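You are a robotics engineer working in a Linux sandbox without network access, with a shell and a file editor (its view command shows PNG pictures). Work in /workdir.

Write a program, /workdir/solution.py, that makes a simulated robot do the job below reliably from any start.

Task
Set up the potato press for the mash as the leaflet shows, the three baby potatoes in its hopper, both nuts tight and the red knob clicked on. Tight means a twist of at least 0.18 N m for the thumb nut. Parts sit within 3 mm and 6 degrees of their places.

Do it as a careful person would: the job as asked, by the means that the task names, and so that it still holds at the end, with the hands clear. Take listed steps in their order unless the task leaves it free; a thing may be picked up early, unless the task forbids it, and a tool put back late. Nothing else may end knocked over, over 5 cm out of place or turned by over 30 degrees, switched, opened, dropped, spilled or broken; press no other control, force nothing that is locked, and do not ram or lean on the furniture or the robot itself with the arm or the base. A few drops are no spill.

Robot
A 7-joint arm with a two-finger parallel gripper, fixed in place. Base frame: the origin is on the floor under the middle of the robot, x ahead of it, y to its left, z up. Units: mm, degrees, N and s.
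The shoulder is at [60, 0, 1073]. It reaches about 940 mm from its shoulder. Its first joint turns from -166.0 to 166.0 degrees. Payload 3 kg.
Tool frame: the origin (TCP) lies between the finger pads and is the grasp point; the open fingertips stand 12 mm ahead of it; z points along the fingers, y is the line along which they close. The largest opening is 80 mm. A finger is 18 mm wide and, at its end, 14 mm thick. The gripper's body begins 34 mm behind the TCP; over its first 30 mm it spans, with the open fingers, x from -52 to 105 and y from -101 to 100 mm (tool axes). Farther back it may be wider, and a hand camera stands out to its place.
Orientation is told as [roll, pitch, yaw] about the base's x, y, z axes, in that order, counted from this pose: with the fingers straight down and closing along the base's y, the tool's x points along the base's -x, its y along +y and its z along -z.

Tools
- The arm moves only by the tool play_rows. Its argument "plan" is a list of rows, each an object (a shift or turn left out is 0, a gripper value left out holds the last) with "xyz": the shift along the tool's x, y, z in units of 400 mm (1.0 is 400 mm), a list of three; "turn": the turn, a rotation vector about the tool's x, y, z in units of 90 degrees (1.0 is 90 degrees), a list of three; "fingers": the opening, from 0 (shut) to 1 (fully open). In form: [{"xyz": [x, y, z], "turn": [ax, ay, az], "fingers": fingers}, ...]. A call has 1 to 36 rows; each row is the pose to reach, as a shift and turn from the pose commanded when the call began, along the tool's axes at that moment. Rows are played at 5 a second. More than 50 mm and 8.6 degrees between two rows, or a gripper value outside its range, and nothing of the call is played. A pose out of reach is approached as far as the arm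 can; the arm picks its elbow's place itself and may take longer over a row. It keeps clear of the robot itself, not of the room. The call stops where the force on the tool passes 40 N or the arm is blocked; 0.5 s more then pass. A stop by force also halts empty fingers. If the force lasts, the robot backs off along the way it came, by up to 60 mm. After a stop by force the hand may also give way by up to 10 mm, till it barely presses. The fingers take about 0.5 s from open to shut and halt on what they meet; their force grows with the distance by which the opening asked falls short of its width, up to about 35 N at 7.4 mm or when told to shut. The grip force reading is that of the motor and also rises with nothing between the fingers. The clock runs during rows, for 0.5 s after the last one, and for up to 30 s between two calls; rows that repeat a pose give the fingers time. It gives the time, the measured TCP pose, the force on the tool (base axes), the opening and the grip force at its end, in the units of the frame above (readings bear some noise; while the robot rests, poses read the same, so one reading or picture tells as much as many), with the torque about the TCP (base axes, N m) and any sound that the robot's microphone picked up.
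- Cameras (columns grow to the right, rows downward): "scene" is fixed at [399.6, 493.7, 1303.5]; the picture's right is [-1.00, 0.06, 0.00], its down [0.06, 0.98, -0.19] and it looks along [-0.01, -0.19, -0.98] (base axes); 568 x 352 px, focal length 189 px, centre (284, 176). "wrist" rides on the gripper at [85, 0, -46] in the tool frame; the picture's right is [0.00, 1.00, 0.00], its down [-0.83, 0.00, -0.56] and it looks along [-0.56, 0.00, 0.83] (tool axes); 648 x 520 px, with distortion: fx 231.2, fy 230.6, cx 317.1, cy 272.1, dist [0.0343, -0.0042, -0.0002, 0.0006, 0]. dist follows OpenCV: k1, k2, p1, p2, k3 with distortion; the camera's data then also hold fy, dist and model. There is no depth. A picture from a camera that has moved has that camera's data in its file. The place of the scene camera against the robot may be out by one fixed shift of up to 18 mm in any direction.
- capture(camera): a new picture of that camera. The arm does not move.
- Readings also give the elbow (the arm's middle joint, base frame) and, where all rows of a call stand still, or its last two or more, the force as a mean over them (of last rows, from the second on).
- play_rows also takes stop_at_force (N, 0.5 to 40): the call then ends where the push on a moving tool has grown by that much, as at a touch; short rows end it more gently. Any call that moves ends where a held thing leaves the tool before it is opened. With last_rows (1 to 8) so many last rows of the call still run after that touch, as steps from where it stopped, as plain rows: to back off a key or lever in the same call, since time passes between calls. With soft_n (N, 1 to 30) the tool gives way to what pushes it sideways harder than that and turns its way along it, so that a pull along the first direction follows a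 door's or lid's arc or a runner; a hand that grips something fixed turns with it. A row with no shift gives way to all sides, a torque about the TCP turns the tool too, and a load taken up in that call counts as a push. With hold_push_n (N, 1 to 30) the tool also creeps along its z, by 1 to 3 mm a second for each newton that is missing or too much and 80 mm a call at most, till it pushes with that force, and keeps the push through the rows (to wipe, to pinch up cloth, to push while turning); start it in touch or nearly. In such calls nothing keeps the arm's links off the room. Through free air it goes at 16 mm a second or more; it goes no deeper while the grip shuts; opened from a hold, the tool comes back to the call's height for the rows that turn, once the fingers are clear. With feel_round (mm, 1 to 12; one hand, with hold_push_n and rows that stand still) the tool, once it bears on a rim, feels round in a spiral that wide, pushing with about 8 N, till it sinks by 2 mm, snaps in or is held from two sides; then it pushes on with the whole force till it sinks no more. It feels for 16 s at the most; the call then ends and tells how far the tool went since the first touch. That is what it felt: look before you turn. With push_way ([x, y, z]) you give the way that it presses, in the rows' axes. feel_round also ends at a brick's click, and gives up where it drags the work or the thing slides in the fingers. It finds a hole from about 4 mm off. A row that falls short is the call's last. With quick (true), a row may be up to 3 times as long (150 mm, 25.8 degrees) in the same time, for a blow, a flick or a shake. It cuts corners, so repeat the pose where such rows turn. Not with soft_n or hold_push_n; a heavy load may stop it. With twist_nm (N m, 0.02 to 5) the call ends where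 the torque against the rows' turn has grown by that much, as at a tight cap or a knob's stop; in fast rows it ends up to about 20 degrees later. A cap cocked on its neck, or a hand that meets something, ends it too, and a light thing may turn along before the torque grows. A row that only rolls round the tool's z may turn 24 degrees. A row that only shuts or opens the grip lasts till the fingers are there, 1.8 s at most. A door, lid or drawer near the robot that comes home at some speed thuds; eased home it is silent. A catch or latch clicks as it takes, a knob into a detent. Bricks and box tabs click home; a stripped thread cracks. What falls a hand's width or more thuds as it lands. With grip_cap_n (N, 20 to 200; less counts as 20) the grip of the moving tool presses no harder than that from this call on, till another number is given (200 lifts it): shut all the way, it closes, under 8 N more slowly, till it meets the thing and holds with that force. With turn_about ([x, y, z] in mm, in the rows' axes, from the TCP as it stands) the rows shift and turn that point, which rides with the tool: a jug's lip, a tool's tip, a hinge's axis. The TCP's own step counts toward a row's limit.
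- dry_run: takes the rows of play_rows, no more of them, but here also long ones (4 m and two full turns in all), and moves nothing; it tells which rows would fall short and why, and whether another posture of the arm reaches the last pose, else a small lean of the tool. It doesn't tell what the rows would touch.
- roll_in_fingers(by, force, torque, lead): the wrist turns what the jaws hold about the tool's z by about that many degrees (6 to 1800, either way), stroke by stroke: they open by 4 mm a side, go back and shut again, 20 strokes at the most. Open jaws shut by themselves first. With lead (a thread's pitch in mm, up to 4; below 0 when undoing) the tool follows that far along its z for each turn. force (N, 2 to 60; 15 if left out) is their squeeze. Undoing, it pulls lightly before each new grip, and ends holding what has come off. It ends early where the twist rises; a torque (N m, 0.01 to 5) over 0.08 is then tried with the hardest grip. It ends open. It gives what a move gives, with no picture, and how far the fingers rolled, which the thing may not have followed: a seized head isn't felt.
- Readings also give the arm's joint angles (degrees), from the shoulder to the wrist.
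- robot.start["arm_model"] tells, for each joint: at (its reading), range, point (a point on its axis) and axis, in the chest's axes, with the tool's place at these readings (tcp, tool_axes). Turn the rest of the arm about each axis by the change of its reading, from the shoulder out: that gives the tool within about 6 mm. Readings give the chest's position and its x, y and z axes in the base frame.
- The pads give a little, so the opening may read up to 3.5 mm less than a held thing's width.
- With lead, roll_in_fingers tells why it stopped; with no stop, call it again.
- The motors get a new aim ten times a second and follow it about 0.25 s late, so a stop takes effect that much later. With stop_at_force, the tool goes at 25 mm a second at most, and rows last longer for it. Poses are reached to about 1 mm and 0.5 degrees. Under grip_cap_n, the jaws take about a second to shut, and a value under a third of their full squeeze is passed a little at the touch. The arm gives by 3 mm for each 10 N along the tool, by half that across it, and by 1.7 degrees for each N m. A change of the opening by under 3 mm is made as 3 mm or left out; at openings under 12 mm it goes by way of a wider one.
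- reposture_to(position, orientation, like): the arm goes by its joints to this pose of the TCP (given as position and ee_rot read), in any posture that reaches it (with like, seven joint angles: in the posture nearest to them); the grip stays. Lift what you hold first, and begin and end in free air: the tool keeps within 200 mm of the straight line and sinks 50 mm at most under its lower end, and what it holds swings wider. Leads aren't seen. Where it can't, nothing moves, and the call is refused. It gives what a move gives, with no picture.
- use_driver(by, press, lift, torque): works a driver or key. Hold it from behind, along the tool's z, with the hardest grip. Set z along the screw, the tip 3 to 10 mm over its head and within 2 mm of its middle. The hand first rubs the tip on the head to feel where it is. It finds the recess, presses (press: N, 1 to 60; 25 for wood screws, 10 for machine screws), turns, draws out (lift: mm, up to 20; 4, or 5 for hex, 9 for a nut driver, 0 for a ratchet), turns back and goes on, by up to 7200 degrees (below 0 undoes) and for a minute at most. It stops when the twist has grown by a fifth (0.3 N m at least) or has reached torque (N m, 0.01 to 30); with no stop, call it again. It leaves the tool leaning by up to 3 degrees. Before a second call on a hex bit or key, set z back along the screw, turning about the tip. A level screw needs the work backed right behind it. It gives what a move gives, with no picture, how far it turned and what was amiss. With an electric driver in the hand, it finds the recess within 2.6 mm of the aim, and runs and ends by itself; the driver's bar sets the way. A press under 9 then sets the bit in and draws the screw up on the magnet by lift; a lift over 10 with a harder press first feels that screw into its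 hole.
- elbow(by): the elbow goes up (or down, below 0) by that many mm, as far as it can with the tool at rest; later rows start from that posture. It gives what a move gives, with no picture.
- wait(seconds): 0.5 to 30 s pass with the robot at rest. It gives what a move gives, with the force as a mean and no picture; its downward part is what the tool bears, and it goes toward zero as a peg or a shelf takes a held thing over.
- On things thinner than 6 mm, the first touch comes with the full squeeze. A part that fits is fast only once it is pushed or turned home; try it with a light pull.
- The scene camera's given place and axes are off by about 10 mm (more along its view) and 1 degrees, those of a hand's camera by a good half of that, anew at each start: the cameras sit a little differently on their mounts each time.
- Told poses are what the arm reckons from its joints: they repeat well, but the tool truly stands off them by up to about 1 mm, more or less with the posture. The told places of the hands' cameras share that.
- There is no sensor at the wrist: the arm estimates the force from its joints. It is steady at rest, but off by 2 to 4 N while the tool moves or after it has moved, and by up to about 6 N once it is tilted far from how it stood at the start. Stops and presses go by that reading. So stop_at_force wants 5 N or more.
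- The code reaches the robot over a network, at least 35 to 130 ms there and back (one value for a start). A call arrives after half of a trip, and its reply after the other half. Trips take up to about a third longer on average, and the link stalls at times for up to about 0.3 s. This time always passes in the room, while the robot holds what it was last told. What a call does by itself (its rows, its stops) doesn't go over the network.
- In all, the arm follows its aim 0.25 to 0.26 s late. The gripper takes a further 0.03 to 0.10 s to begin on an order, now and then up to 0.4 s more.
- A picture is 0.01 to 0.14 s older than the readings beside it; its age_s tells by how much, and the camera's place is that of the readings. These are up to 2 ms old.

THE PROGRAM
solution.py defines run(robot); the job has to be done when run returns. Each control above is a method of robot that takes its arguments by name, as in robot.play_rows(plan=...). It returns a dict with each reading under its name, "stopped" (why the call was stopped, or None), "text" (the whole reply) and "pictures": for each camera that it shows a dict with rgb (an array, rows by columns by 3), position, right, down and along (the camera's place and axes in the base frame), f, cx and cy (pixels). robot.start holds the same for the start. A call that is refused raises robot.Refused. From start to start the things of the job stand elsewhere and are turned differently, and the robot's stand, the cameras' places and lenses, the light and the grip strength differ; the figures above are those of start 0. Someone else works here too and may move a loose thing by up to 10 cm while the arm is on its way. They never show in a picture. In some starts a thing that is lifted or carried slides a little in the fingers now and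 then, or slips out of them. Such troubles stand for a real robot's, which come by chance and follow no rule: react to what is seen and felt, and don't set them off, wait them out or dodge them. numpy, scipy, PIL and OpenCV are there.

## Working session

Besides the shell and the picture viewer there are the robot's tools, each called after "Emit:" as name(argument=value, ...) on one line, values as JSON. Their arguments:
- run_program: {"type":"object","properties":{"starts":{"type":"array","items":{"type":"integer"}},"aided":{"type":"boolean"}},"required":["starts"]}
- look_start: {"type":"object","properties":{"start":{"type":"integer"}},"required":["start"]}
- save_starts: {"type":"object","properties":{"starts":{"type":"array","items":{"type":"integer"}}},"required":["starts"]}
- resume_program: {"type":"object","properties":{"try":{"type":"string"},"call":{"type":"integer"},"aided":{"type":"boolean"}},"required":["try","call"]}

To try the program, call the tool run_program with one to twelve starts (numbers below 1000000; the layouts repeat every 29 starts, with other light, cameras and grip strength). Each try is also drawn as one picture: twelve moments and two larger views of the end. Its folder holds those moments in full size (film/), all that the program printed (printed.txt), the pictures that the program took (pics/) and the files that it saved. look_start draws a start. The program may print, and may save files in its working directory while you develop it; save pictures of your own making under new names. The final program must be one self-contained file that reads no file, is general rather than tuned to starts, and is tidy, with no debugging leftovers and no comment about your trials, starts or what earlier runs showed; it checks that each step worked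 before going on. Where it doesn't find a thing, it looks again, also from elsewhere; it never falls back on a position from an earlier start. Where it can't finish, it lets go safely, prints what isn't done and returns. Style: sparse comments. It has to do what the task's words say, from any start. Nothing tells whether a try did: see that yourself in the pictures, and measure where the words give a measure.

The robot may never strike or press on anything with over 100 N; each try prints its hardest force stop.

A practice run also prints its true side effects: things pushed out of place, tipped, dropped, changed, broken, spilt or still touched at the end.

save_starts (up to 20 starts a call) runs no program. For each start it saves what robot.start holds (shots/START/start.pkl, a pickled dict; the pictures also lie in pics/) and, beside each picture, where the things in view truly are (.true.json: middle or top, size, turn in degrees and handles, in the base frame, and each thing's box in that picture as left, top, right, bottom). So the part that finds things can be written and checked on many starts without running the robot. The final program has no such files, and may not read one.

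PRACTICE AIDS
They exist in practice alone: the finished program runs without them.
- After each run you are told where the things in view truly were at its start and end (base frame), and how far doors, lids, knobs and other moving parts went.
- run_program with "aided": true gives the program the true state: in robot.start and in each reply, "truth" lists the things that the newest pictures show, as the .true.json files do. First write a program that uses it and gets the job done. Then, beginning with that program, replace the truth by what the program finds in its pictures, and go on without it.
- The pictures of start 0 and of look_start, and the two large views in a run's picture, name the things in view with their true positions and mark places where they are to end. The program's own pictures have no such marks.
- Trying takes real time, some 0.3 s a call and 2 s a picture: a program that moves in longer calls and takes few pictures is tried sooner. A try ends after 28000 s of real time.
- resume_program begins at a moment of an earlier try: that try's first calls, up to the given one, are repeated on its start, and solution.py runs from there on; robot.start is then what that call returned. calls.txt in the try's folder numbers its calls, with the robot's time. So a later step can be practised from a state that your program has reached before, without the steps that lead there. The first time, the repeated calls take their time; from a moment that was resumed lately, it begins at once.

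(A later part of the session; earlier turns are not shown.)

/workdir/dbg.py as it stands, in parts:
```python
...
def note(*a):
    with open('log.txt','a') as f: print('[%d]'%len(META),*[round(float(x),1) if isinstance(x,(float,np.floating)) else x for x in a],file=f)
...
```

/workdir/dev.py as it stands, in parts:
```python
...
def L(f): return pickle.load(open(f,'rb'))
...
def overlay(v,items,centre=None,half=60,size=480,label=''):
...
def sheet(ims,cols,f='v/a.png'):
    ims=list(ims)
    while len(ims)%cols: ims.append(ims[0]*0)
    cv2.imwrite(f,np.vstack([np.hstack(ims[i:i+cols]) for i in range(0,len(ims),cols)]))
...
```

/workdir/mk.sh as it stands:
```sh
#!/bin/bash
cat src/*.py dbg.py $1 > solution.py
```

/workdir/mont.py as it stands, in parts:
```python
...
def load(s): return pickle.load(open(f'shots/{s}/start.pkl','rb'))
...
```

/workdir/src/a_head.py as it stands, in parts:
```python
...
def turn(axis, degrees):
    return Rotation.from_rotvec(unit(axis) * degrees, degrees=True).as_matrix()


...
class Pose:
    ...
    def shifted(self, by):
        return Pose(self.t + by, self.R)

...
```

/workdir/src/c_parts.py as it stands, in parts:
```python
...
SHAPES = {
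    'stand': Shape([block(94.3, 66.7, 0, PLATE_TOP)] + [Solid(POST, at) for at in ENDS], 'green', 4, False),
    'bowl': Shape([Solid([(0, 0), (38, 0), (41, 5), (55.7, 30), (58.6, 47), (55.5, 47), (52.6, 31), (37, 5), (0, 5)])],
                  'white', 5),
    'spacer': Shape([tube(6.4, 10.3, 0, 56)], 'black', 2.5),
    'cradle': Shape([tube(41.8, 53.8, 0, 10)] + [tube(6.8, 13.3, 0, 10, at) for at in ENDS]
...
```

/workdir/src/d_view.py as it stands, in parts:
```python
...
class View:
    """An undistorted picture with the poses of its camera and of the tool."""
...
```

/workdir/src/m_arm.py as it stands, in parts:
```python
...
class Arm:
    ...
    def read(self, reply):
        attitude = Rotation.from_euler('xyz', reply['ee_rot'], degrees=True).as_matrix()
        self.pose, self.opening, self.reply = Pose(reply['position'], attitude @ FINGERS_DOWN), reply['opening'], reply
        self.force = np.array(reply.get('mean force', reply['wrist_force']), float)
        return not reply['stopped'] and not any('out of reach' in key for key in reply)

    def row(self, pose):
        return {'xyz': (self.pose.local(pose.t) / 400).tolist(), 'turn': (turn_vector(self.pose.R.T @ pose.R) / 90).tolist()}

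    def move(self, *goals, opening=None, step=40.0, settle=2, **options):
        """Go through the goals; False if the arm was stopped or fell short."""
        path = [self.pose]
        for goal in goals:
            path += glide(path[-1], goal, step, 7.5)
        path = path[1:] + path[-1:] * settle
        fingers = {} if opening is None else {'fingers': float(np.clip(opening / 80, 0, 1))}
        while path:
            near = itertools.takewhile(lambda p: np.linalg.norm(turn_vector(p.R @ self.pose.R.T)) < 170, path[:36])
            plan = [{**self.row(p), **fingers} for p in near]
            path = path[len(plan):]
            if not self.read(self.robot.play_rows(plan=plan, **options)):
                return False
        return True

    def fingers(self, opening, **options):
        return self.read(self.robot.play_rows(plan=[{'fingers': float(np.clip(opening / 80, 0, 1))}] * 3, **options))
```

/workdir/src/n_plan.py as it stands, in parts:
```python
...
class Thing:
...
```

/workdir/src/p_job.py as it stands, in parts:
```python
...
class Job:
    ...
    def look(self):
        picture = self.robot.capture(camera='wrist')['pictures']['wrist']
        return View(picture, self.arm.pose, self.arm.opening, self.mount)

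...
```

```bash
cd /workdir && grep -v STATE runs/014_start0/log.txt | cut -c1-220; ls runs/014_start0/pics | head -20; grep -n -i "thud\|sound\|click" runs/014_start0/calls.txt | head; head -c 600 runs/014_start0/calls.txt
```

```text
[11] {'name': 'boiled baby potato', 'centre': [307.0, 527.0, 806.0], 'size': [37.0, 32.0, 32.0], 'yaw': -47.0, 'tilt': 35, 'foot_top_z': [779.0, 832.0]}
[11] {'name': 'boiled baby potato', 'centre': [392.0, 534.0, 806.0], 'size': [37.0, 32.0, 32.0], 'yaw': 23.0, 'tilt': 35, 'foot_top_z': [779.0, 832.0]}
[11] {'name': 'boiled baby potato', 'centre': [388.0, 471.0, 806.0], 'size': [37.0, 32.0, 32.0], 'yaw': 92.0, 'tilt': 35, 'foot_top_z': [779.0, 832.0]}
[11] stand [564.  422.6 789.8] -44.9 {'name': 'press stand', 'centre': [564.0, 423.0, 881.0], 'size': [190.0, 135.0, 179.0], 'yaw': -45.0, 'tilt': 0, 'foot_top_z': [792.0, 971.0]}
[11] ===== bowl lean 10.0 t 31.0
[12] relook [-0.9  0.2 -0.3]
[12] at grasp True [ 0.5  0.2 -0.5]
[12] closed 5.2 34.9
[13] in hand [-1.1  1.4  1.6] [-0.  -0.8 -0. ] 5.2
[14] in hand [ 0.9  0.  -0.3] [-0.1  0.4  0. ] 5.2
[14] stand [ 0.1  0.7 -0. ] [-0.  -0.  -0.1] rise 0.0
[14] hover error [-0.2  0.1 -0.1]
[14] down True [ 0.6 -0.1  1.4] [0.9 0.7 0.9] None
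[16] TRUE [(array([0.5, 1. , 2.1]), 0)]
[16] ===== spacer lean 0.0 t 58.0
[17] relook [-0.2  0.1  0. ]
[17] at grasp True [-0.3  0.2  0.7]
[17] closed 21.0 35.0
[18] in hand [-0.3  0.3 -0.6] [ 0.1 -1.4 -0. ] 21.0
[19] in hand [ 0.  -0.3  0.2] [0.7 0.2 0. ] 21.0
[19] stand [-0.4  0.5 -0. ] [-0.   0.  -0.1] rise 88.2
[19] hover error [ 0.5 -0.1  0.5]
[19] down True [-0.2  0.2 -0.6] [-0.2 -1.8 -0.8] None
[21] TRUE [(array([ 0.1, -0.3,  2.6]), 0)]
[21] ===== spacer lean 0.0 t 83.2
[22] relook [ 0.1 -0.3 -0.1]
[22] at grasp True [ 0.  -0.4  0.7]
[22] closed 20.6 35.1
[23] in hand [-0.5 -0.7 -0.1] [ 0.7 -1.2 -0. ] 20.6
[24] in hand [ 0.3 -0.1 -0.2] [ 0.  -0.1  0. ] 20.6
[24] stand [ 0.1  0.2 -0. ] [ 0.   0.  -0.1] rise 87.8
[24] hover error [ 0.4 -0.3  0.1]
[24] down True [-0.4 -0.3 -0.4] [ 0.2 -0.8  2.8] None
[26] TRUE [(array([0.1, 0.2, 2.6]), 0)]
[26] ===== cradle lean 5.0 t 113.2
[27] relook [-0.3  0.6  0.2]
[27] at grasp True [-0.1  0.2 -0.5]
[27] closed 13.7 34.8
[28] in hand [-1.7  1.   0.5] [-0.3 -0.4 -1.8] 13.7
[29] in hand [ 0.3  0.6 -0.3] [ 0.5  0.2 -0.2] 13.7
[29] stand [-0.2 -0.  -0. ] [-0.1 -0.1 -0.1] rise 0.0
[29] hover error [-0.  -0.2 -0.1]
[29] down True [0.3 0.5 1. ] [-0.2  1.2  0.5] None
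[31] TRUE [(array([0.5, 1. , 2.6]), 0)]
[31] ===== hopper lean 0.0 t 138.5
[32] relook [ 0.2  0.3 -0.2]
[32] at grasp True [ 0.1 -0.3  0.9]
[32] closed 4.0 34.7
[33] in hand [ 0.1 -1.3  0.4] [ 0.3 -0.   0.1] 4.0
[34] in hand [0.1 0.1 0.2] [ 0. -0.  0.] 4.0
[34] stand [-0.2  0.1  0. ] [-0.  -0.1 -0.1] rise 0.0
[34] hover error [-0.2  0.3  0.3]
[34] down True [-0.1  0.   1.6] [1.9 0.3 1.6] None
[36] TRUE [(array([ 0.5, -0.4,  2.5]), 0)]
[36] ===== disc lean 12.5 t 160.1
[37] relook [-1.3 -0.5  0.1]
[37] at grasp True [0.5 0.5 0.5]
[37] closed 5.8 34.8
[38] in hand [ 0.6  1.2 -0.5] [-0.1  0.5  0. ] 5.8
[39] in hand [ 0.2 -0.6  0.2] [ 0.3 -0.1  0. ] 5.8
[39] stand [-0.2  0.3  0. ] [-0.1 -0.   0. ] rise 10.4
[39] hover error [-0.2  0.3 -0.4]
[39] down True [-0.1  0.3  0.5] [0.1 0.9 1.3] None
[41] TRUE [(array([-0.2,  0.3,  1.1]), 0)]
[41] ===== potato lean 0.0 t 190.0
[42] relook [ 0.1 -1.8 -0. ]
[42] at grasp True [-0.3  0.3 -0.2]
[42] closed 25.6 18.3
[43] in hand [ 0.3 -0.2 -0.3] [ 0.2 -0.7 -0. ] 22.9
[44] in hand [ 1.5  0.4 -1.6] [-0.1 -0.9  0. ] 22.2
[44] stand [-0.4  0.4  0. ] [-0.1  0.  -0.1] rise 55.6
[44] hover error [-0.5  0.1  0. ]
[44] down True [0.8 0.5 1.7] [1.4 0.3 3.9] None
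[46] TRUE [(array([-0.2,  0.5,  0.8]), 35)]
[46] ===== potato lean 0.0 t 218.1
[47] relook [-0.2 -0.8 -0. ]
[47] at grasp True [0.5 0.3 0.3]
[47] closed 29.7 16.9
[48] in hand [-0.5  1.5 -2. ] [-0.7 -0.6 -0. ] 28.3
[49] in hand [ 2.2  0.4 -1. ] [ 0.1 -1.6 -0. ] 28.3
[49] stand [-0.5 -0.1  0. ] [-0.  -0.1 -0.1] rise 57.8
[49] hover error [-0.5  0.3  0.3]
[49] down True [ 0.2  0.1 -0.1] [ 0.9 -0.3  2. ] None
[51] TRUE [(array([-16.8,  33.4,   0.8]), 35), (array([ -9.8, -11.8,   0.8]), 47)]
[51] ===== potato lean 0.0 t 242.8
[52] relook [-0.3 -0.6  0. ]
[52] at grasp True [0.2 0.5 0.8]
[52] closed 28.8 18.3
[53] in hand [-0.7 -0.1  0.4] [-0.1  0.4 -0. ] 27.3
[54] in hand [ 0.3  1.1 -1. ] [ 0.   0.2 -0. ] 27.3
[54] stand [-0.1  0.6 -0. ] [-0. -0. -0.] rise 55.7
[54] hover error [-0.4 -0.4  0.1]
[54] down True [0.1 0.5 1.6] [ 1.4 -0.5  3.5] None
[56] TRUE [(array([17.8, 33.4,  0.8]), 35), (array([ 29.7, -12.5,   0.8]), 47), (array([-1.4, -1.2,  0.8]), 30)]
[56] ===== plunger lean 5.0 t 266.3
[57] relook [ 1.1 -0.1 -0.1]
[57] at grasp True [-0.2 -0.4 -0.5]
[57] closed 11.8 35.6
[58] in hand [-3.7 -0.8  1.8] [-0.   2.2  0. ] 11.8
[59] in hand [ 3.8  0.3 -2.6] [ 0.  -2.2 -0. ] 11.8
[59] stand [ 0.5  0.7 -0. ] [-0.  -0.  -0.1] rise 0.0
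[59] hover error [-0.5 -0.3  0. ]
[59] down True [0.4 0.4 2.6] [ 0.5 -0.6  1.4] None
[61] TRUE [(array([ 1.9, -1.8,  3.1]), 2)]
[61] ===== bar lean 10.0 t 289.8
[62] relook [-0.6 -0.1 -0.1]
[62] at grasp True [ 0.6  0.6 -0.5]
[62] closed 17.6 35.4
[63] in hand [ 0.4  0.8 -0.3] [ 0.8 -0.1 -0.2] 17.6
[64] in hand [0.2 0.4 0.1] [-0.4 -0.  -0.2] 17.6
[64] stand [-0.5 -0.3 -0. ] [-0.  0.  0.] rise 0.0
[64] hover error [-0.2 -0.4  0.3]
[64] down True [-0.3  0.1  0.8] [ 0.5  0.4 -0.6] None
[66] TRUE [(array([-0.2,  0.3,  0.9]), 0)]
000_scene.json
000_scene.png
000_wrist.json
000_wrist.png
002_wrist.json
002_wrist.png
005_wrist.json
005_wrist.png
007_wrist.json
007_wrist.png
009_wrist.json
009_wrist.png
012_wrist.json
012_wrist.png
014_wrist.json
014_wrist.png
017_wrist.json
017_wrist.png
019_wrist.json
019_wrist.png
1 3.4 s play_rows
2 3.4 s capture
3 5.6 s play_rows
4 5.7 s capture
5 7.9 s play_rows
6 7.9 s capture
7 10.1 s play_rows
8 10.2 s capture
9 12.4 s play_rows
10 12.5 s capture
11 15.7 s play_rows
12 15.8 s capture
13 18.9 s play_rows
14 19.0 s capture
15 21.4 s play_rows
16 21.4 s capture
17 25.0 s play_rows
18 25.1 s capture
19 28.9 s play_rows
20 28.9 s capture
21 31.0 s play_rows
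22 31.0 s capture
23 39.8 s play_rows
24 39.9 s capture
25 41.0 s play_rows
26 43.0 s play_rows
27 44.3 s play_rows
28 46.1 s play_rows
29 46.1 s capture
30 51.4 s play_rows
31 51.5 s capture
32 52.7 s play_rows
33 
```

View /workdir/runs/014_start0/film.png

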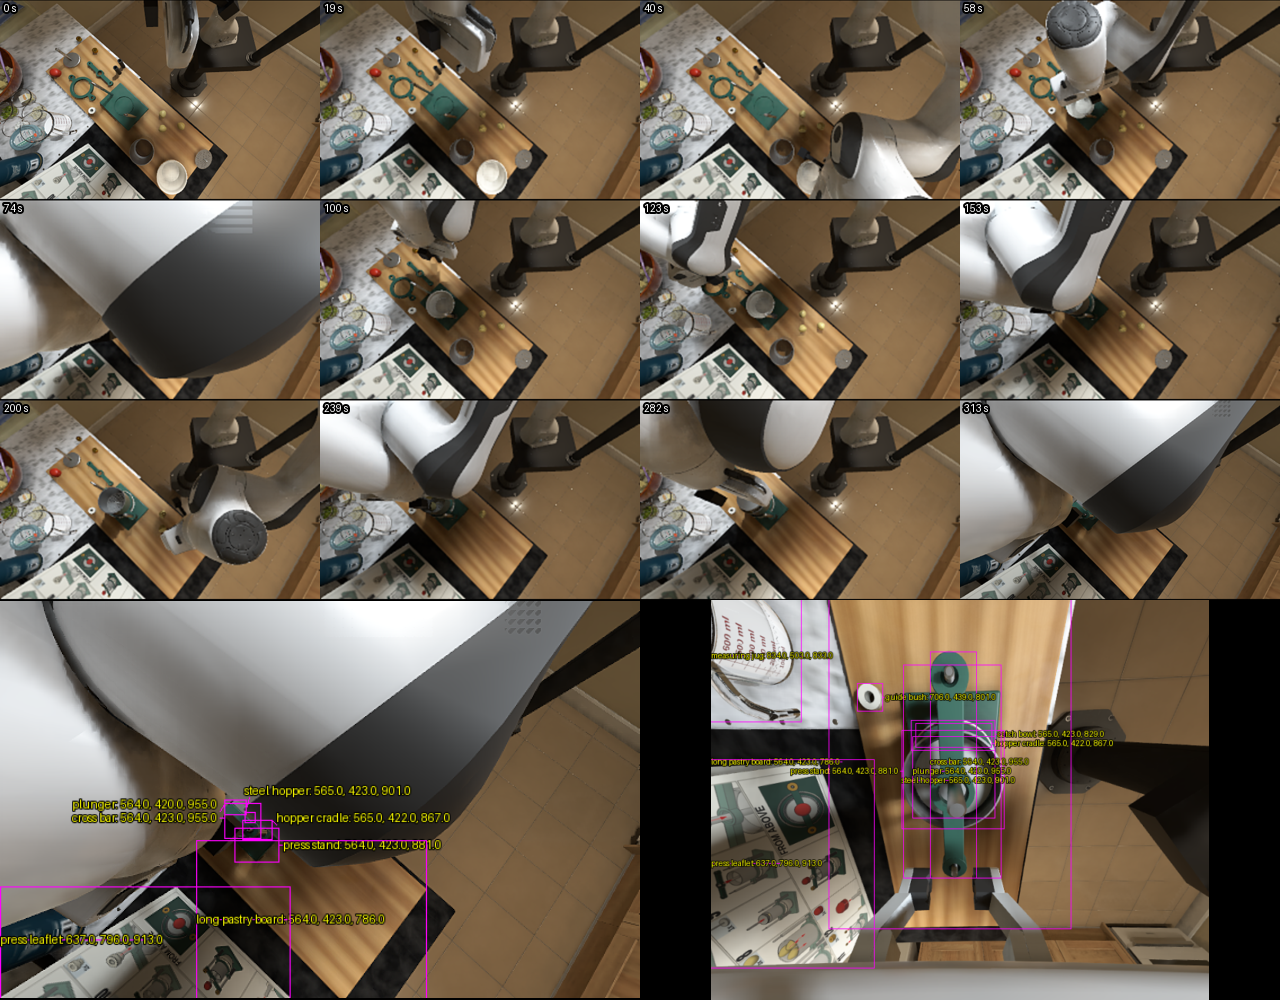

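```bash
cd /workdir && cat >> dev.py <<'E'
import json
def runviews(d):
    """views of a debug run, index as in its log (1-based -> list index-1)"""
    M=L(d+'/meta.pkl'); fs=sorted(f for f in glob.glob(d+'/pics/*_wrist.png') if not f.endswith('/000_wrist.png')); fs=fs[len(fs)-len(M):]
    class Lazy:
        meta=M
        def __len__(s): return len(M)
        def __getitem__(s,i):
            m=M[i-1]; f=fs[i-1]; j=json.load(open(f[:-4]+'.json')); j['rgb']=cv2.imread(f)[...,::-1]
            mo=M[-1]['mount']; v=View(j,Pose(*m['tool']),m['opening'],Pose(*mo)); v.truth=m['truth']; v.file=f
            v.things=[Thing(k,Pose(*p),s_) for k,p,s_ in m['things']]; v.load=None if m['load'] is None else v.things[m['load']]
            v.held=m['held'] and Pose(*m['held']); v.board=m['board'] and Pose(*m['board']); return v
    return Lazy()
def crop(v,c,half=100,size=400,label=''):
    return overlay(v,[],c,half,size,label)
E
cat runs/014_start0/pics/002_wrist.json | head -30 | tr -d '\n '; cat > t1.py <<'E'
from dev import *
V=runviews('runs/014_start0'); ims=[]
for i in range(42,57):
    v=V[i]; k=(i-42)%5
    c=v.tool((0,0,65 if k==0 else 0)) if k<4 else v.board((0,0,100))
    ims.append(crop(v,c,90,380,'%d op %.1f'%(i,v.opening)))
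sheet(ims,5)
E
python t1.py
```

```text
{"position":[701.9,94.3,1098.0],"right":[-0.7069,0.7073,-0.0019],"down":[0.5855,0.5866,0.5597],"along":[0.397,0.3945,-0.8287],"f":231.2,"cx":317.1,"cy":272.1,"fy":230.6,"dist":[0.0343,-0.0042,-0.0002,0.0006,0],"model":"radial","age_s":0.027}
```

View /workdir/v/a.png

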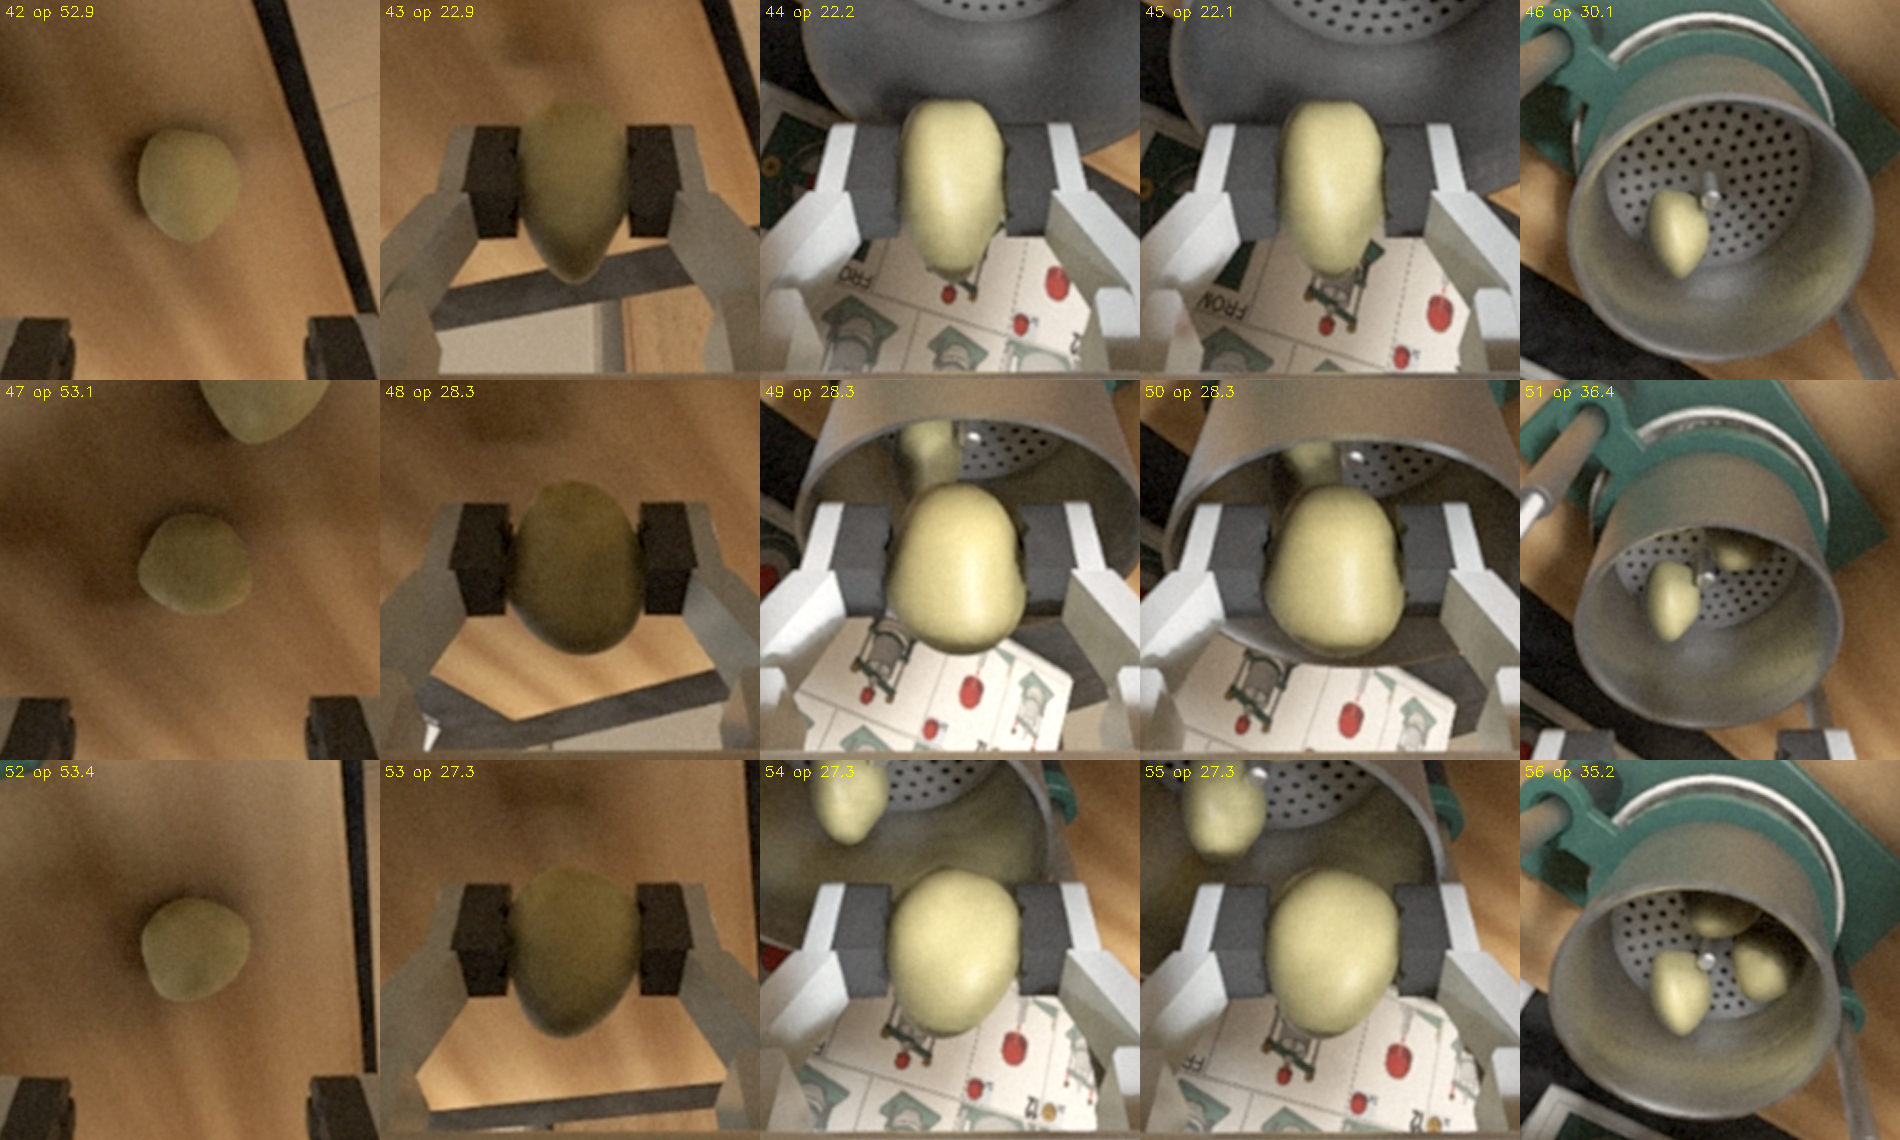

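```bash
cd /workdir && awk '$2>188 && $2<204' runs/014_start0/calls.txt; cat > x2.py <<'E'
def run(robot):
    job=Job(robot); arm=job.arm
    def f(o,n=3):
        arm.read(robot.play_rows(plan=[{'fingers':o/80}]*n)); note('ask %.1f'%o,'got %.2f'%arm.opening,'force %.2f'%arm.reply['grip_force'],arm.force,'t',arm.reply['time_s'])
    job.look()
    for o in (45,38,35,39,34,38,33,37,32,36,31,35,30,34,29):
        f(o)
        if o in (35,33,31,29): job.look()
    arm.move(arm.pose.shifted(30*Z),step=15); note(arm.opening,arm.reply['grip_force']); job.look()
    arm.read(robot.wait(seconds=10)); note(arm.opening,arm.reply['grip_force'])
    arm.move(arm.pose.shifted(-30*Z),step=15); f(40); job.look()
    arm.move(arm.pose.shifted(50*Z),step=15)
    for o in (36,31,35,30,28,27,24,40,30,30): f(o)
    print(arm.reply['text'])
E
./mk.sh x2.py
```

```text
110 188.2 s play_rows
111 190.0 s play_rows
112 190.0 s capture
113 199.7 s play_rows
114 199.8 s capture
115 201.0 s play_rows
116 203.0 s play_rows
```

Emit:
resume_program(try="runs/014_start0", call=116)

```text
start 0: the program ran to its end; ended at 252 s after 38 calls; force stops 0; side effects: none; picture: runs/015_start0/film.png
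truly, at the start (base frame, mm): catch bowl middle [366.0, 713.0, 815.0], turned -45.0 degrees; black spacer middle [593.0, 253.0, 820.0], turned -45.0 degrees; black spacer middle [574.0, 219.0, 820.0], turned -150.0 degrees; hopper cradle middle [769.0, 324.0, 797.0], turned -45.0 degrees; steel hopper middle [476.0, 610.0, 829.0], turned -45.0 degrees; ricing disc middle [217.0, 674.0, 804.0], turned 2.0 degrees; boiled baby potato middle [307.0, 527.0, 806.0], turned -47.0 degrees; boiled baby potato middle [392.0, 534.0, 806.0], turned 23.0 degrees; boiled baby potato middle [388.0, 471.0, 806.0], turned 92.0 degrees; plunger middle [833.0, 175.0, 838.0], turned -45.0 degrees; cross bar middle [687.0, 255.0, 798.0], turned -45.0 degrees; guide bush middle [706.0, 439.0, 801.0], turned -69.0 degrees; thumb nut middle [718.0, 127.0, 799.0], turned -45.0 degrees; thumb nut middle [817.0, 45.0, 787.0], turned -96.0 degrees; palm knob middle [902.0, 244.0, 805.0], turned -45.0 degrees; press stand middle [564.0, 423.0, 881.0], turned -45.0 degrees
truly, at the end (base frame, mm): catch bowl middle [565.0, 423.0, 829.0], turned -75.0 degrees; black spacer middle [510.0, 476.0, 834.0], turned -24.0 degrees; hopper cradle middle [565.0, 423.0, 867.0], turned -45.0 degrees; steel hopper middle [564.0, 423.0, 901.0], turned -54.0 degrees; ricing disc middle [564.0, 423.0, 887.0], turned -53.0 degrees; boiled baby potato middle [307.0, 526.0, 806.0], turned -50.0 degrees; boiled baby potato middle [392.0, 534.0, 806.0], turned 23.0 degrees; boiled baby potato middle [388.0, 471.0, 806.0], turned 92.0 degrees; plunger middle [833.0, 175.0, 838.0], turned -45.0 degrees; cross bar middle [687.0, 255.0, 798.0], turned -45.0 degrees; guide bush middle [706.0, 439.0, 801.0],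 turned -69.0 degrees; thumb nut middle [718.0, 127.0, 799.0], turned -45.0 degrees; thumb nut middle [817.0, 45.0, 787.0], turned -96.0 degrees; palm knob middle [902.0, 244.0, 805.0], turned -45.0 degrees; press stand middle [564.0, 423.0, 881.0], turned -45.0 degrees; long pastry board middle [564.0, 423.0, 786.0], turned -45.0 degrees
time_s: 251.7
position: [306.5, 526.1, 859.3]
ee_rot: [0.3, 0.0, 113.0]
wrist_force: [0.6, 0.7, -0.9]
mean force: [0.83, 0.8, -0.95]
moment: [-0.04, 0.04, 0.15]
opening: 29.8
grip_force: 0.1
joint angles: [54.6, 24.0, 10.2, 120.5, -6.6, 36.2, -43.7]
elbow: [165.1, 174.1, 1329.1]
joints allow a turn about the tool's z of: [200.0, -200.0]
chest position: [0.0, 0.2, 1073.0]
chest axes: [[1.0, 0.0, 0.0], [0.0, 1.0, 0.0], [0.0, 0.0, 1.0]]
```

```bash
cd /workdir && cat runs/015_start0/log.txt; cat > t1.py <<'E'
from dev import *
V=runviews('runs/015_start0'); ims=[]
for i in range(1,len(V)+1):
    v=V[i]; ims.append(crop(v,v.tool((0,0,0)),70,440,'%d op %.1f'%(i,v.opening)))
sheet(ims,4)
E
python t1.py
```

```text
[1] ask 45.0 got 44.90 force 0.10 [ 1.6  0.8 -0.2] t 204.8
[1] ask 38.0 got 37.90 force 0.10 [ 1.6  0.8 -0.2] t 206.0
[1] ask 35.0 got 34.90 force 0.10 [ 1.6  0.8 -0.2] t 207.1
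[2] ask 39.0 got 38.90 force 0.10 [ 1.6  0.8 -0.2] t 208.4
[2] ask 34.0 got 33.90 force 0.10 [ 1.6  0.8 -0.3] t 209.7
[2] ask 38.0 got 37.90 force 0.10 [ 1.6  0.7 -0.3] t 210.9
[2] ask 33.0 got 32.90 force 0.00 [ 1.7  0.8 -0.3] t 212.2
[3] ask 37.0 got 36.90 force 0.10 [ 1.6  0.7 -0.3] t 213.7
[3] ask 32.0 got 31.90 force 0.50 [ 1.6  0.7 -0.2] t 215.0
[3] ask 36.0 got 36.00 force 0.00 [ 1.6  0.7 -0.3] t 216.2
[3] ask 31.0 got 31.30 force 1.80 [ 1.6  0.7 -0.3] t 217.5
[4] ask 35.0 got 35.40 force 0.10 [ 1.6  0.7 -0.3] t 218.8
[5] ask 30.0 got 29.80 force 0.10 [ 1.6  0.7 -0.3] t 220.0
[5] ask 34.0 got 33.90 force 0.00 [ 1.6  0.8 -0.3] t 221.2
[5] ask 29.0 got 28.90 force 0.30 [ 1.6  0.8 -0.3] t 222.5
[6] 28.9 0.0
[7] 28.9 0.0
[7] ask 40.0 got 39.90 force 0.00 [ 1.  -0.1 -0.2] t 237.7
[8] ask 36.0 got 35.90 force 0.10 [ 0.9  0.8 -0.9] t 240.9
[8] ask 31.0 got 30.90 force 0.10 [ 0.9  0.8 -0.9] t 242.1
[8] ask 35.0 got 34.90 force 0.10 [ 0.9  0.8 -0.9] t 243.4
[8] ask 30.0 got 29.80 force 0.10 [ 0.9  0.8 -0.9] t 244.6
[8] ask 28.0 got 26.80 force 0.10 [ 0.9  0.8 -0.9] t 245.7
[8] ask 27.0 got 26.80 force 0.10 [ 0.8  0.8 -0.9] t 246.9
[8] ask 24.0 got 23.80 force 0.10 [ 0.8  0.8 -0.9] t 248.1
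[8] ask 40.0 got 39.90 force 0.20 [ 0.8  0.8 -0.9] t 249.2
[8] ask 30.0 got 29.80 force 0.00 [ 0.8  0.8 -0.9] t 250.6
[8] ask 30.0 got 29.80 force 0.10 [ 0.8  0.8 -0.9] t 251.7
```

View /workdir/v/a.png

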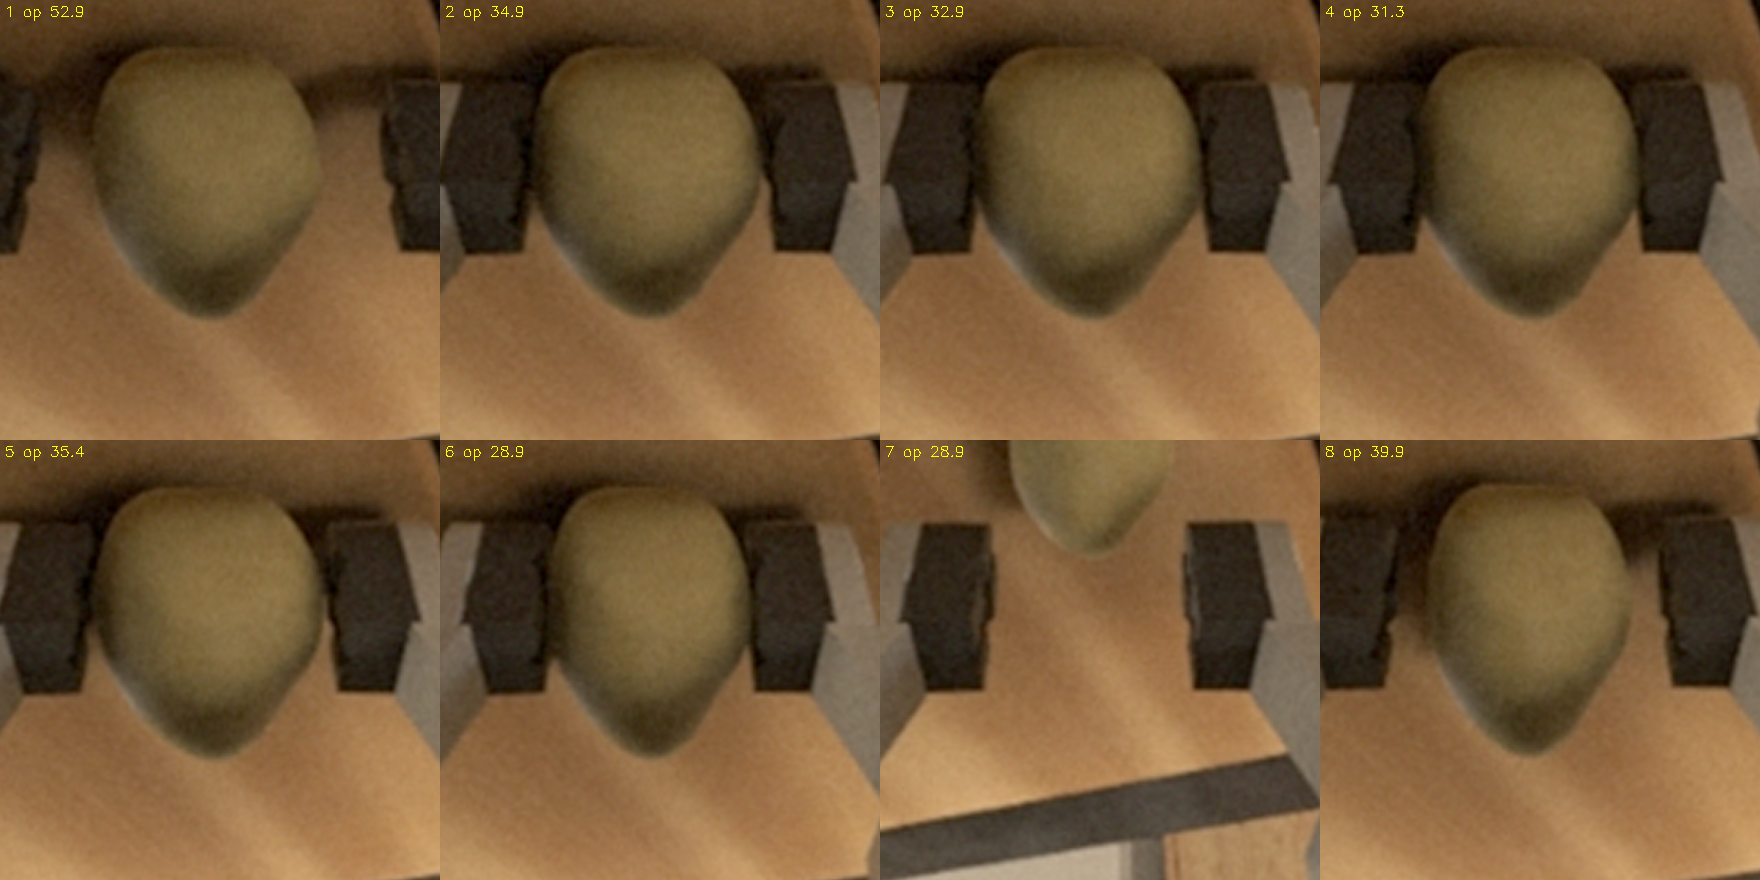

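```bash
cd /workdir && cat > x2.py <<'E'
def run(robot):
    job=Job(robot); arm=job.arm
    def f(o,n=3,say=True):
        arm.read(robot.play_rows(plan=[{'fingers':x/80} for x in o]))
        note('ask %.1f'%o[-1],'got %.2f'%arm.opening,'force %.2f'%arm.reply['grip_force'],'t',arm.reply['time_s'])
    def w(s): arm.read(robot.wait(seconds=s)); note('   wait',arm.opening,arm.reply['grip_force'])
    job.look()
    for o in (32.4,32,31.6,31.2,30.9):
        f([o+3.2]*3+[o]*2); w(1)
    w(5); job.look(); p=arm.pose
    arm.move(p.shifted(40*Z),step=15); note('lifted',arm.opening,arm.reply['grip_force']); job.look()
    arm.move(Pose(p.t+[0,0,90],turn(Z,-60)@p.R),p.shifted([60,-60,90]),p.shifted(40*Z)); note('carried',arm.opening,arm.reply['grip_force']); job.look()
    w(20)
    arm.move(p,step=15)
    for o in (30.6,30.3,30,29.7,29.4,29.1,28.8,28.5,28.2,27.9):
        f([o+3.2]*3+[o]*2); w(1)
    f([40]*3); job.look()
E
./mk.sh x2.py
```

```text
(no output)
```

Emit:
resume_program(try="runs/014_start0", call=116)

```text
start 0: the program ran to its end; ended at 288 s after 41 calls; force stops 0; side effects: none; picture: runs/016_start0/film.png
truly, at the start (base frame, mm): catch bowl middle [366.0, 713.0, 815.0], turned -45.0 degrees; black spacer middle [593.0, 253.0, 820.0], turned -45.0 degrees; black spacer middle [574.0, 219.0, 820.0], turned -150.0 degrees; hopper cradle middle [769.0, 324.0, 797.0], turned -45.0 degrees; steel hopper middle [476.0, 610.0, 829.0], turned -45.0 degrees; ricing disc middle [217.0, 674.0, 804.0], turned 2.0 degrees; boiled baby potato middle [307.0, 527.0, 806.0], turned -47.0 degrees; boiled baby potato middle [392.0, 534.0, 806.0], turned 23.0 degrees; boiled baby potato middle [388.0, 471.0, 806.0], turned 92.0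 degrees; plunger middle [833.0, 175.0, 838.0], turned -45.0 degrees; cross bar middle [687.0, 255.0, 798.0], turned -45.0 degrees; guide bush middle [706.0, 439.0, 801.0], turned -69.0 degrees; thumb nut middle [718.0, 127.0, 799.0], turned -45.0 degrees; thumb nut middle [817.0, 45.0, 787.0], turned -96.0 degrees; palm knob middle [902.0, 244.0, 805.0], turned -45.0 degrees; press stand middle [564.0, 423.0, 881.0], turned -45.0 degrees
truly, at the end (base frame, mm): catch bowl middle [565.0, 423.0, 829.0], turned -75.0 degrees; black spacer middle [510.0, 476.0, 834.0], turned -24.0 degrees; hopper cradle middle [565.0, 423.0, 867.0], turned -45.0 degrees; steel hopper middle [564.0, 423.0, 901.0], turned -54.0 degrees; ricing disc middle [564.0, 423.0, 887.0], turned -53.0 degrees; boiled baby potato middle [307.0, 527.0, 806.0], turned -48.0 degrees; boiled baby potato middle [392.0, 534.0, 806.0], turned 23.0 degrees; boiled baby potato middle [388.0, 471.0, 806.0], turned 92.0 degrees; plunger middle [833.0, 175.0, 838.0], turned -45.0 degrees; cross bar middle [687.0, 255.0, 798.0], turned -45.0 degrees; guide bush middle [706.0, 439.0, 801.0], turned -69.0 degrees; thumb nut middle [718.0, 127.0, 799.0], turned -45.0 degrees; thumb nut middle [817.0, 45.0, 787.0], turned -96.0 degrees; palm knob middle [902.0, 244.0, 805.0], turned -45.0 degrees; press stand middle [564.0, 423.0, 881.0], turned -45.0 degrees; long pastry board middle [564.0, 423.0, 786.0], turned -45.0 degrees
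```

```bash
cd /workdir && cat runs/016_start0/log.txt
```

```text
[1] ask 32.4 got 32.90 force 0.10 t 205.0
[1]    wait 32.9 0.1
[1] ask 32.0 got 31.90 force 0.30 t 208.2
[1]    wait 31.9 0.2
[1] ask 31.6 got 30.30 force 3.40 t 211.3
[1]    wait 30.3 3.5
[1] ask 31.2 got 27.10 force 18.60 t 214.8
[1]    wait 31.5 0.1
[1] ask 30.9 got 30.40 force 0.00 t 217.8
[1]    wait 30.4 0.0
[1]    wait 30.4 0.1
[2] lifted 30.4 0.1
[3] carried 30.4 0.0
[4]    wait 30.4 0.0
[4] ask 30.6 got 30.40 force 0.10 t 256.6
[4]    wait 30.4 0.0
[4] ask 30.3 got 30.40 force 0.10 t 259.7
[4]    wait 30.4 0.0
[4] ask 30.0 got 29.50 force 0.20 t 262.8
[4]    wait 29.5 0.2
[4] ask 29.7 got 29.70 force 0.20 t 266.0
[4]    wait 29.7 0.5
[4] ask 29.4 got 29.70 force 0.60 t 269.1
[4]    wait 29.7 0.0
[4] ask 29.1 got 28.90 force 1.10 t 272.2
[4]    wait 28.9 0.9
[4] ask 28.8 got 27.60 force 4.80 t 275.3
[4]    wait 27.6 4.0
[4] ask 28.5 got 25.10 force 20.70 t 278.6
[4]    wait 28.2 0.0
[4] ask 28.2 got 28.20 force 0.10 t 281.7
[4]    wait 28.2 0.0
[4] ask 27.9 got 28.20 force 0.00 t 284.8
[4]    wait 28.2 0.0
[4] ask 40.0 got 40.20 force 0.00 t 287.8
```

```bash
cd /workdir && cat > x2.py <<'E'
def run(robot):
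    job=Job(robot); arm=job.arm
    def f(o,say=True):
        arm.read(robot.play_rows(plan=[{'fingers':o/80}]))
        if say: note('ask %.1f'%o,'got %.2f'%arm.opening,'force %.2f'%arm.reply['grip_force'],'t',arm.reply['time_s'])
    def w(s): arm.read(robot.wait(seconds=s)); note('   wait',arm.opening,arm.reply['grip_force'])
    job.look()
    for o in (33,32,31,30.3):
        f(o+5,False); f(o); w(.5)
    w(5); job.look(); p=arm.pose
    arm.move(p.shifted(40*Z),step=15); note('lifted',arm.opening,arm.reply['grip_force']); job.look()
    arm.move(Pose(p.t+[0,0,90],turn(Z,-60)@p.R),p.shifted([60,-60,90]),p.shifted(40*Z)); note('carried',arm.opening,arm.reply['grip_force']); job.look()
    w(20)
    arm.move(p,step=15); f(37); f(31); 
    for o in (30,29.5,29,28.5,28,27.5):
        f(o+5,False); f(o); w(.5)
    f(40); job.look()
E
./mk.sh x2.py; python - <<'E'
s=open('/workdir/src/m_arm.py').read()
s=s.replace("""            plan = [{**self.row(p), **fingers} for p in near]
            path = path[len(plan):]
""","""            plan = [self.row(p) for p in near]
            plan[0].update(fingers)
            path, fingers = path[len(plan):], {}
""").replace("float(np.clip(opening / 80, 0, 1))}] * 3,","float(np.clip(opening / 80, 0, 1))}],")
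open('/workdir/src/m_arm.py','w').write(s)
E
```

```text
(no output)
```

Emit:
resume_program(try="runs/014_start0", call=116)

```text
start 0: the program ran to its end; ended at 272 s after 43 calls; force stops 0; side effects: none; picture: runs/017_start0/film.png
truly, at the start (base frame, mm): catch bowl middle [366.0, 713.0, 815.0], turned -45.0 degrees; black spacer middle [593.0, 253.0, 820.0], turned -45.0 degrees; black spacer middle [574.0, 219.0, 820.0], turned -150.0 degrees; hopper cradle middle [769.0, 324.0, 797.0], turned -45.0 degrees; steel hopper middle [476.0, 610.0, 829.0], turned -45.0 degrees; ricing disc middle [217.0, 674.0, 804.0], turned 2.0 degrees; boiled baby potato middle [307.0, 527.0, 806.0], turned -47.0 degrees; boiled baby potato middle [392.0, 534.0, 806.0], turned 23.0 degrees; boiled baby potato middle [388.0, 471.0, 806.0], turned 92.0 degrees; plunger middle [833.0, 175.0, 838.0], turned -45.0 degrees; cross bar middle [687.0, 255.0, 798.0], turned -45.0 degrees; guide bush middle [706.0, 439.0, 801.0], turned -69.0 degrees; thumb nut middle [718.0, 127.0, 799.0], turned -45.0 degrees; thumb nut middle [817.0, 45.0, 787.0], turned -96.0 degrees; palm knob middle [902.0, 244.0, 805.0], turned -45.0 degrees; press stand middle [564.0, 423.0, 881.0], turned -45.0 degrees
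truly, at the end (base frame, mm): catch bowl middle [565.0, 423.0, 829.0], turned -75.0 degrees; black spacer middle [510.0, 476.0, 834.0], turned -24.0 degrees; hopper cradle middle [565.0, 423.0, 867.0], turned -45.0 degrees; steel hopper middle [564.0, 423.0, 901.0], turned -54.0 degrees; ricing disc middle [564.0, 423.0, 887.0], turned -53.0 degrees; boiled baby potato middle [307.0, 527.0, 806.0], turned -48.0 degrees; boiled baby potato middle [392.0, 534.0, 806.0], turned 23.0 degrees; boiled baby potato middle [388.0, 471.0, 806.0], turned 92.0 degrees; plunger middle [833.0, 175.0, 838.0], turned -45.0 degrees; cross bar middle [687.0, 255.0, 798.0], turned -45.0 degrees; guide bush middle [706.0, 439.0, 801.0], turned -69.0 degrees; thumb nut middle [718.0, 127.0, 799.0], turned -45.0 degrees; thumb nut middle [817.0, 45.0, 787.0], turned -96.0 degrees; palm knob middle [902.0, 244.0, 805.0], turned -45.0 degrees; press stand middle [564.0, 423.0, 881.0], turned -45.0 degrees; long pastry board middle [564.0, 423.0, 786.0], turned -45.0 degrees
```

```bash
cd /workdir && cat runs/017_start0/log.txt
```

```text
[1] ask 33.0 got 32.90 force 0.10 t 205.0
[1]    wait 32.9 0.1
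[1] ask 32.0 got 31.90 force 0.10 t 207.8
[1]    wait 31.9 0.2
[1] ask 31.0 got 31.30 force 1.10 t 211.1
[1]    wait 31.3 1.4
[1] ask 30.3 got 31.00 force 2.50 t 214.2
[1]    wait 31.0 1.7
[1]    wait 31.0 1.6
[2] lifted 31.0 2.1
[3] carried 31.0 2.4
[4]    wait 31.0 1.5
[4] ask 37.0 got 37.00 force 0.10 t 251.8
[4] ask 31.0 got 31.30 force 1.10 t 252.6
[4] ask 30.0 got 30.10 force 5.00 t 254.6
[4]    wait 30.1 4.6
[4] ask 29.5 got 30.10 force 4.40 t 257.4
[4]    wait 30.1 4.4
[4] ask 29.0 got 28.80 force 0.10 t 261.1
[4]    wait 29.4 2.8
[4] ask 28.5 got 29.20 force 3.50 t 263.9
[4]    wait 29.2 2.7
[4] ask 28.0 got 28.30 force 10.30 t 267.0
[4]    wait 28.2 0.1
[4] ask 27.5 got 27.30 force 0.20 t 269.9
[4]    wait 27.3 0.3
[4] ask 40.0 got 40.40 force 0.10 t 271.9
```

```bash
cd /workdir && cat > t1.py <<'E'
from dev import *
V=runviews('runs/014_start0'); ims=[]
S=Pose([564.2,422.8,792],turn(Z,-45)); sh=SHAPES['stand']
for i,c,h in ((7,(0,0,10),75),(7,(76,0,165),25),(7,(-76,0,165),25),(14,(0,0,10),110),(19,(-76,0,165),45),(24,(76,0,165),45),(29,(76,0,165),45),(66,(0,0,170),110)):
    ims.append(overlay(V[i],[(sh,S)],S(c),h,480,str(i)))
sheet(ims,4)
E
python t1.py
```

```text
(no output)
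```

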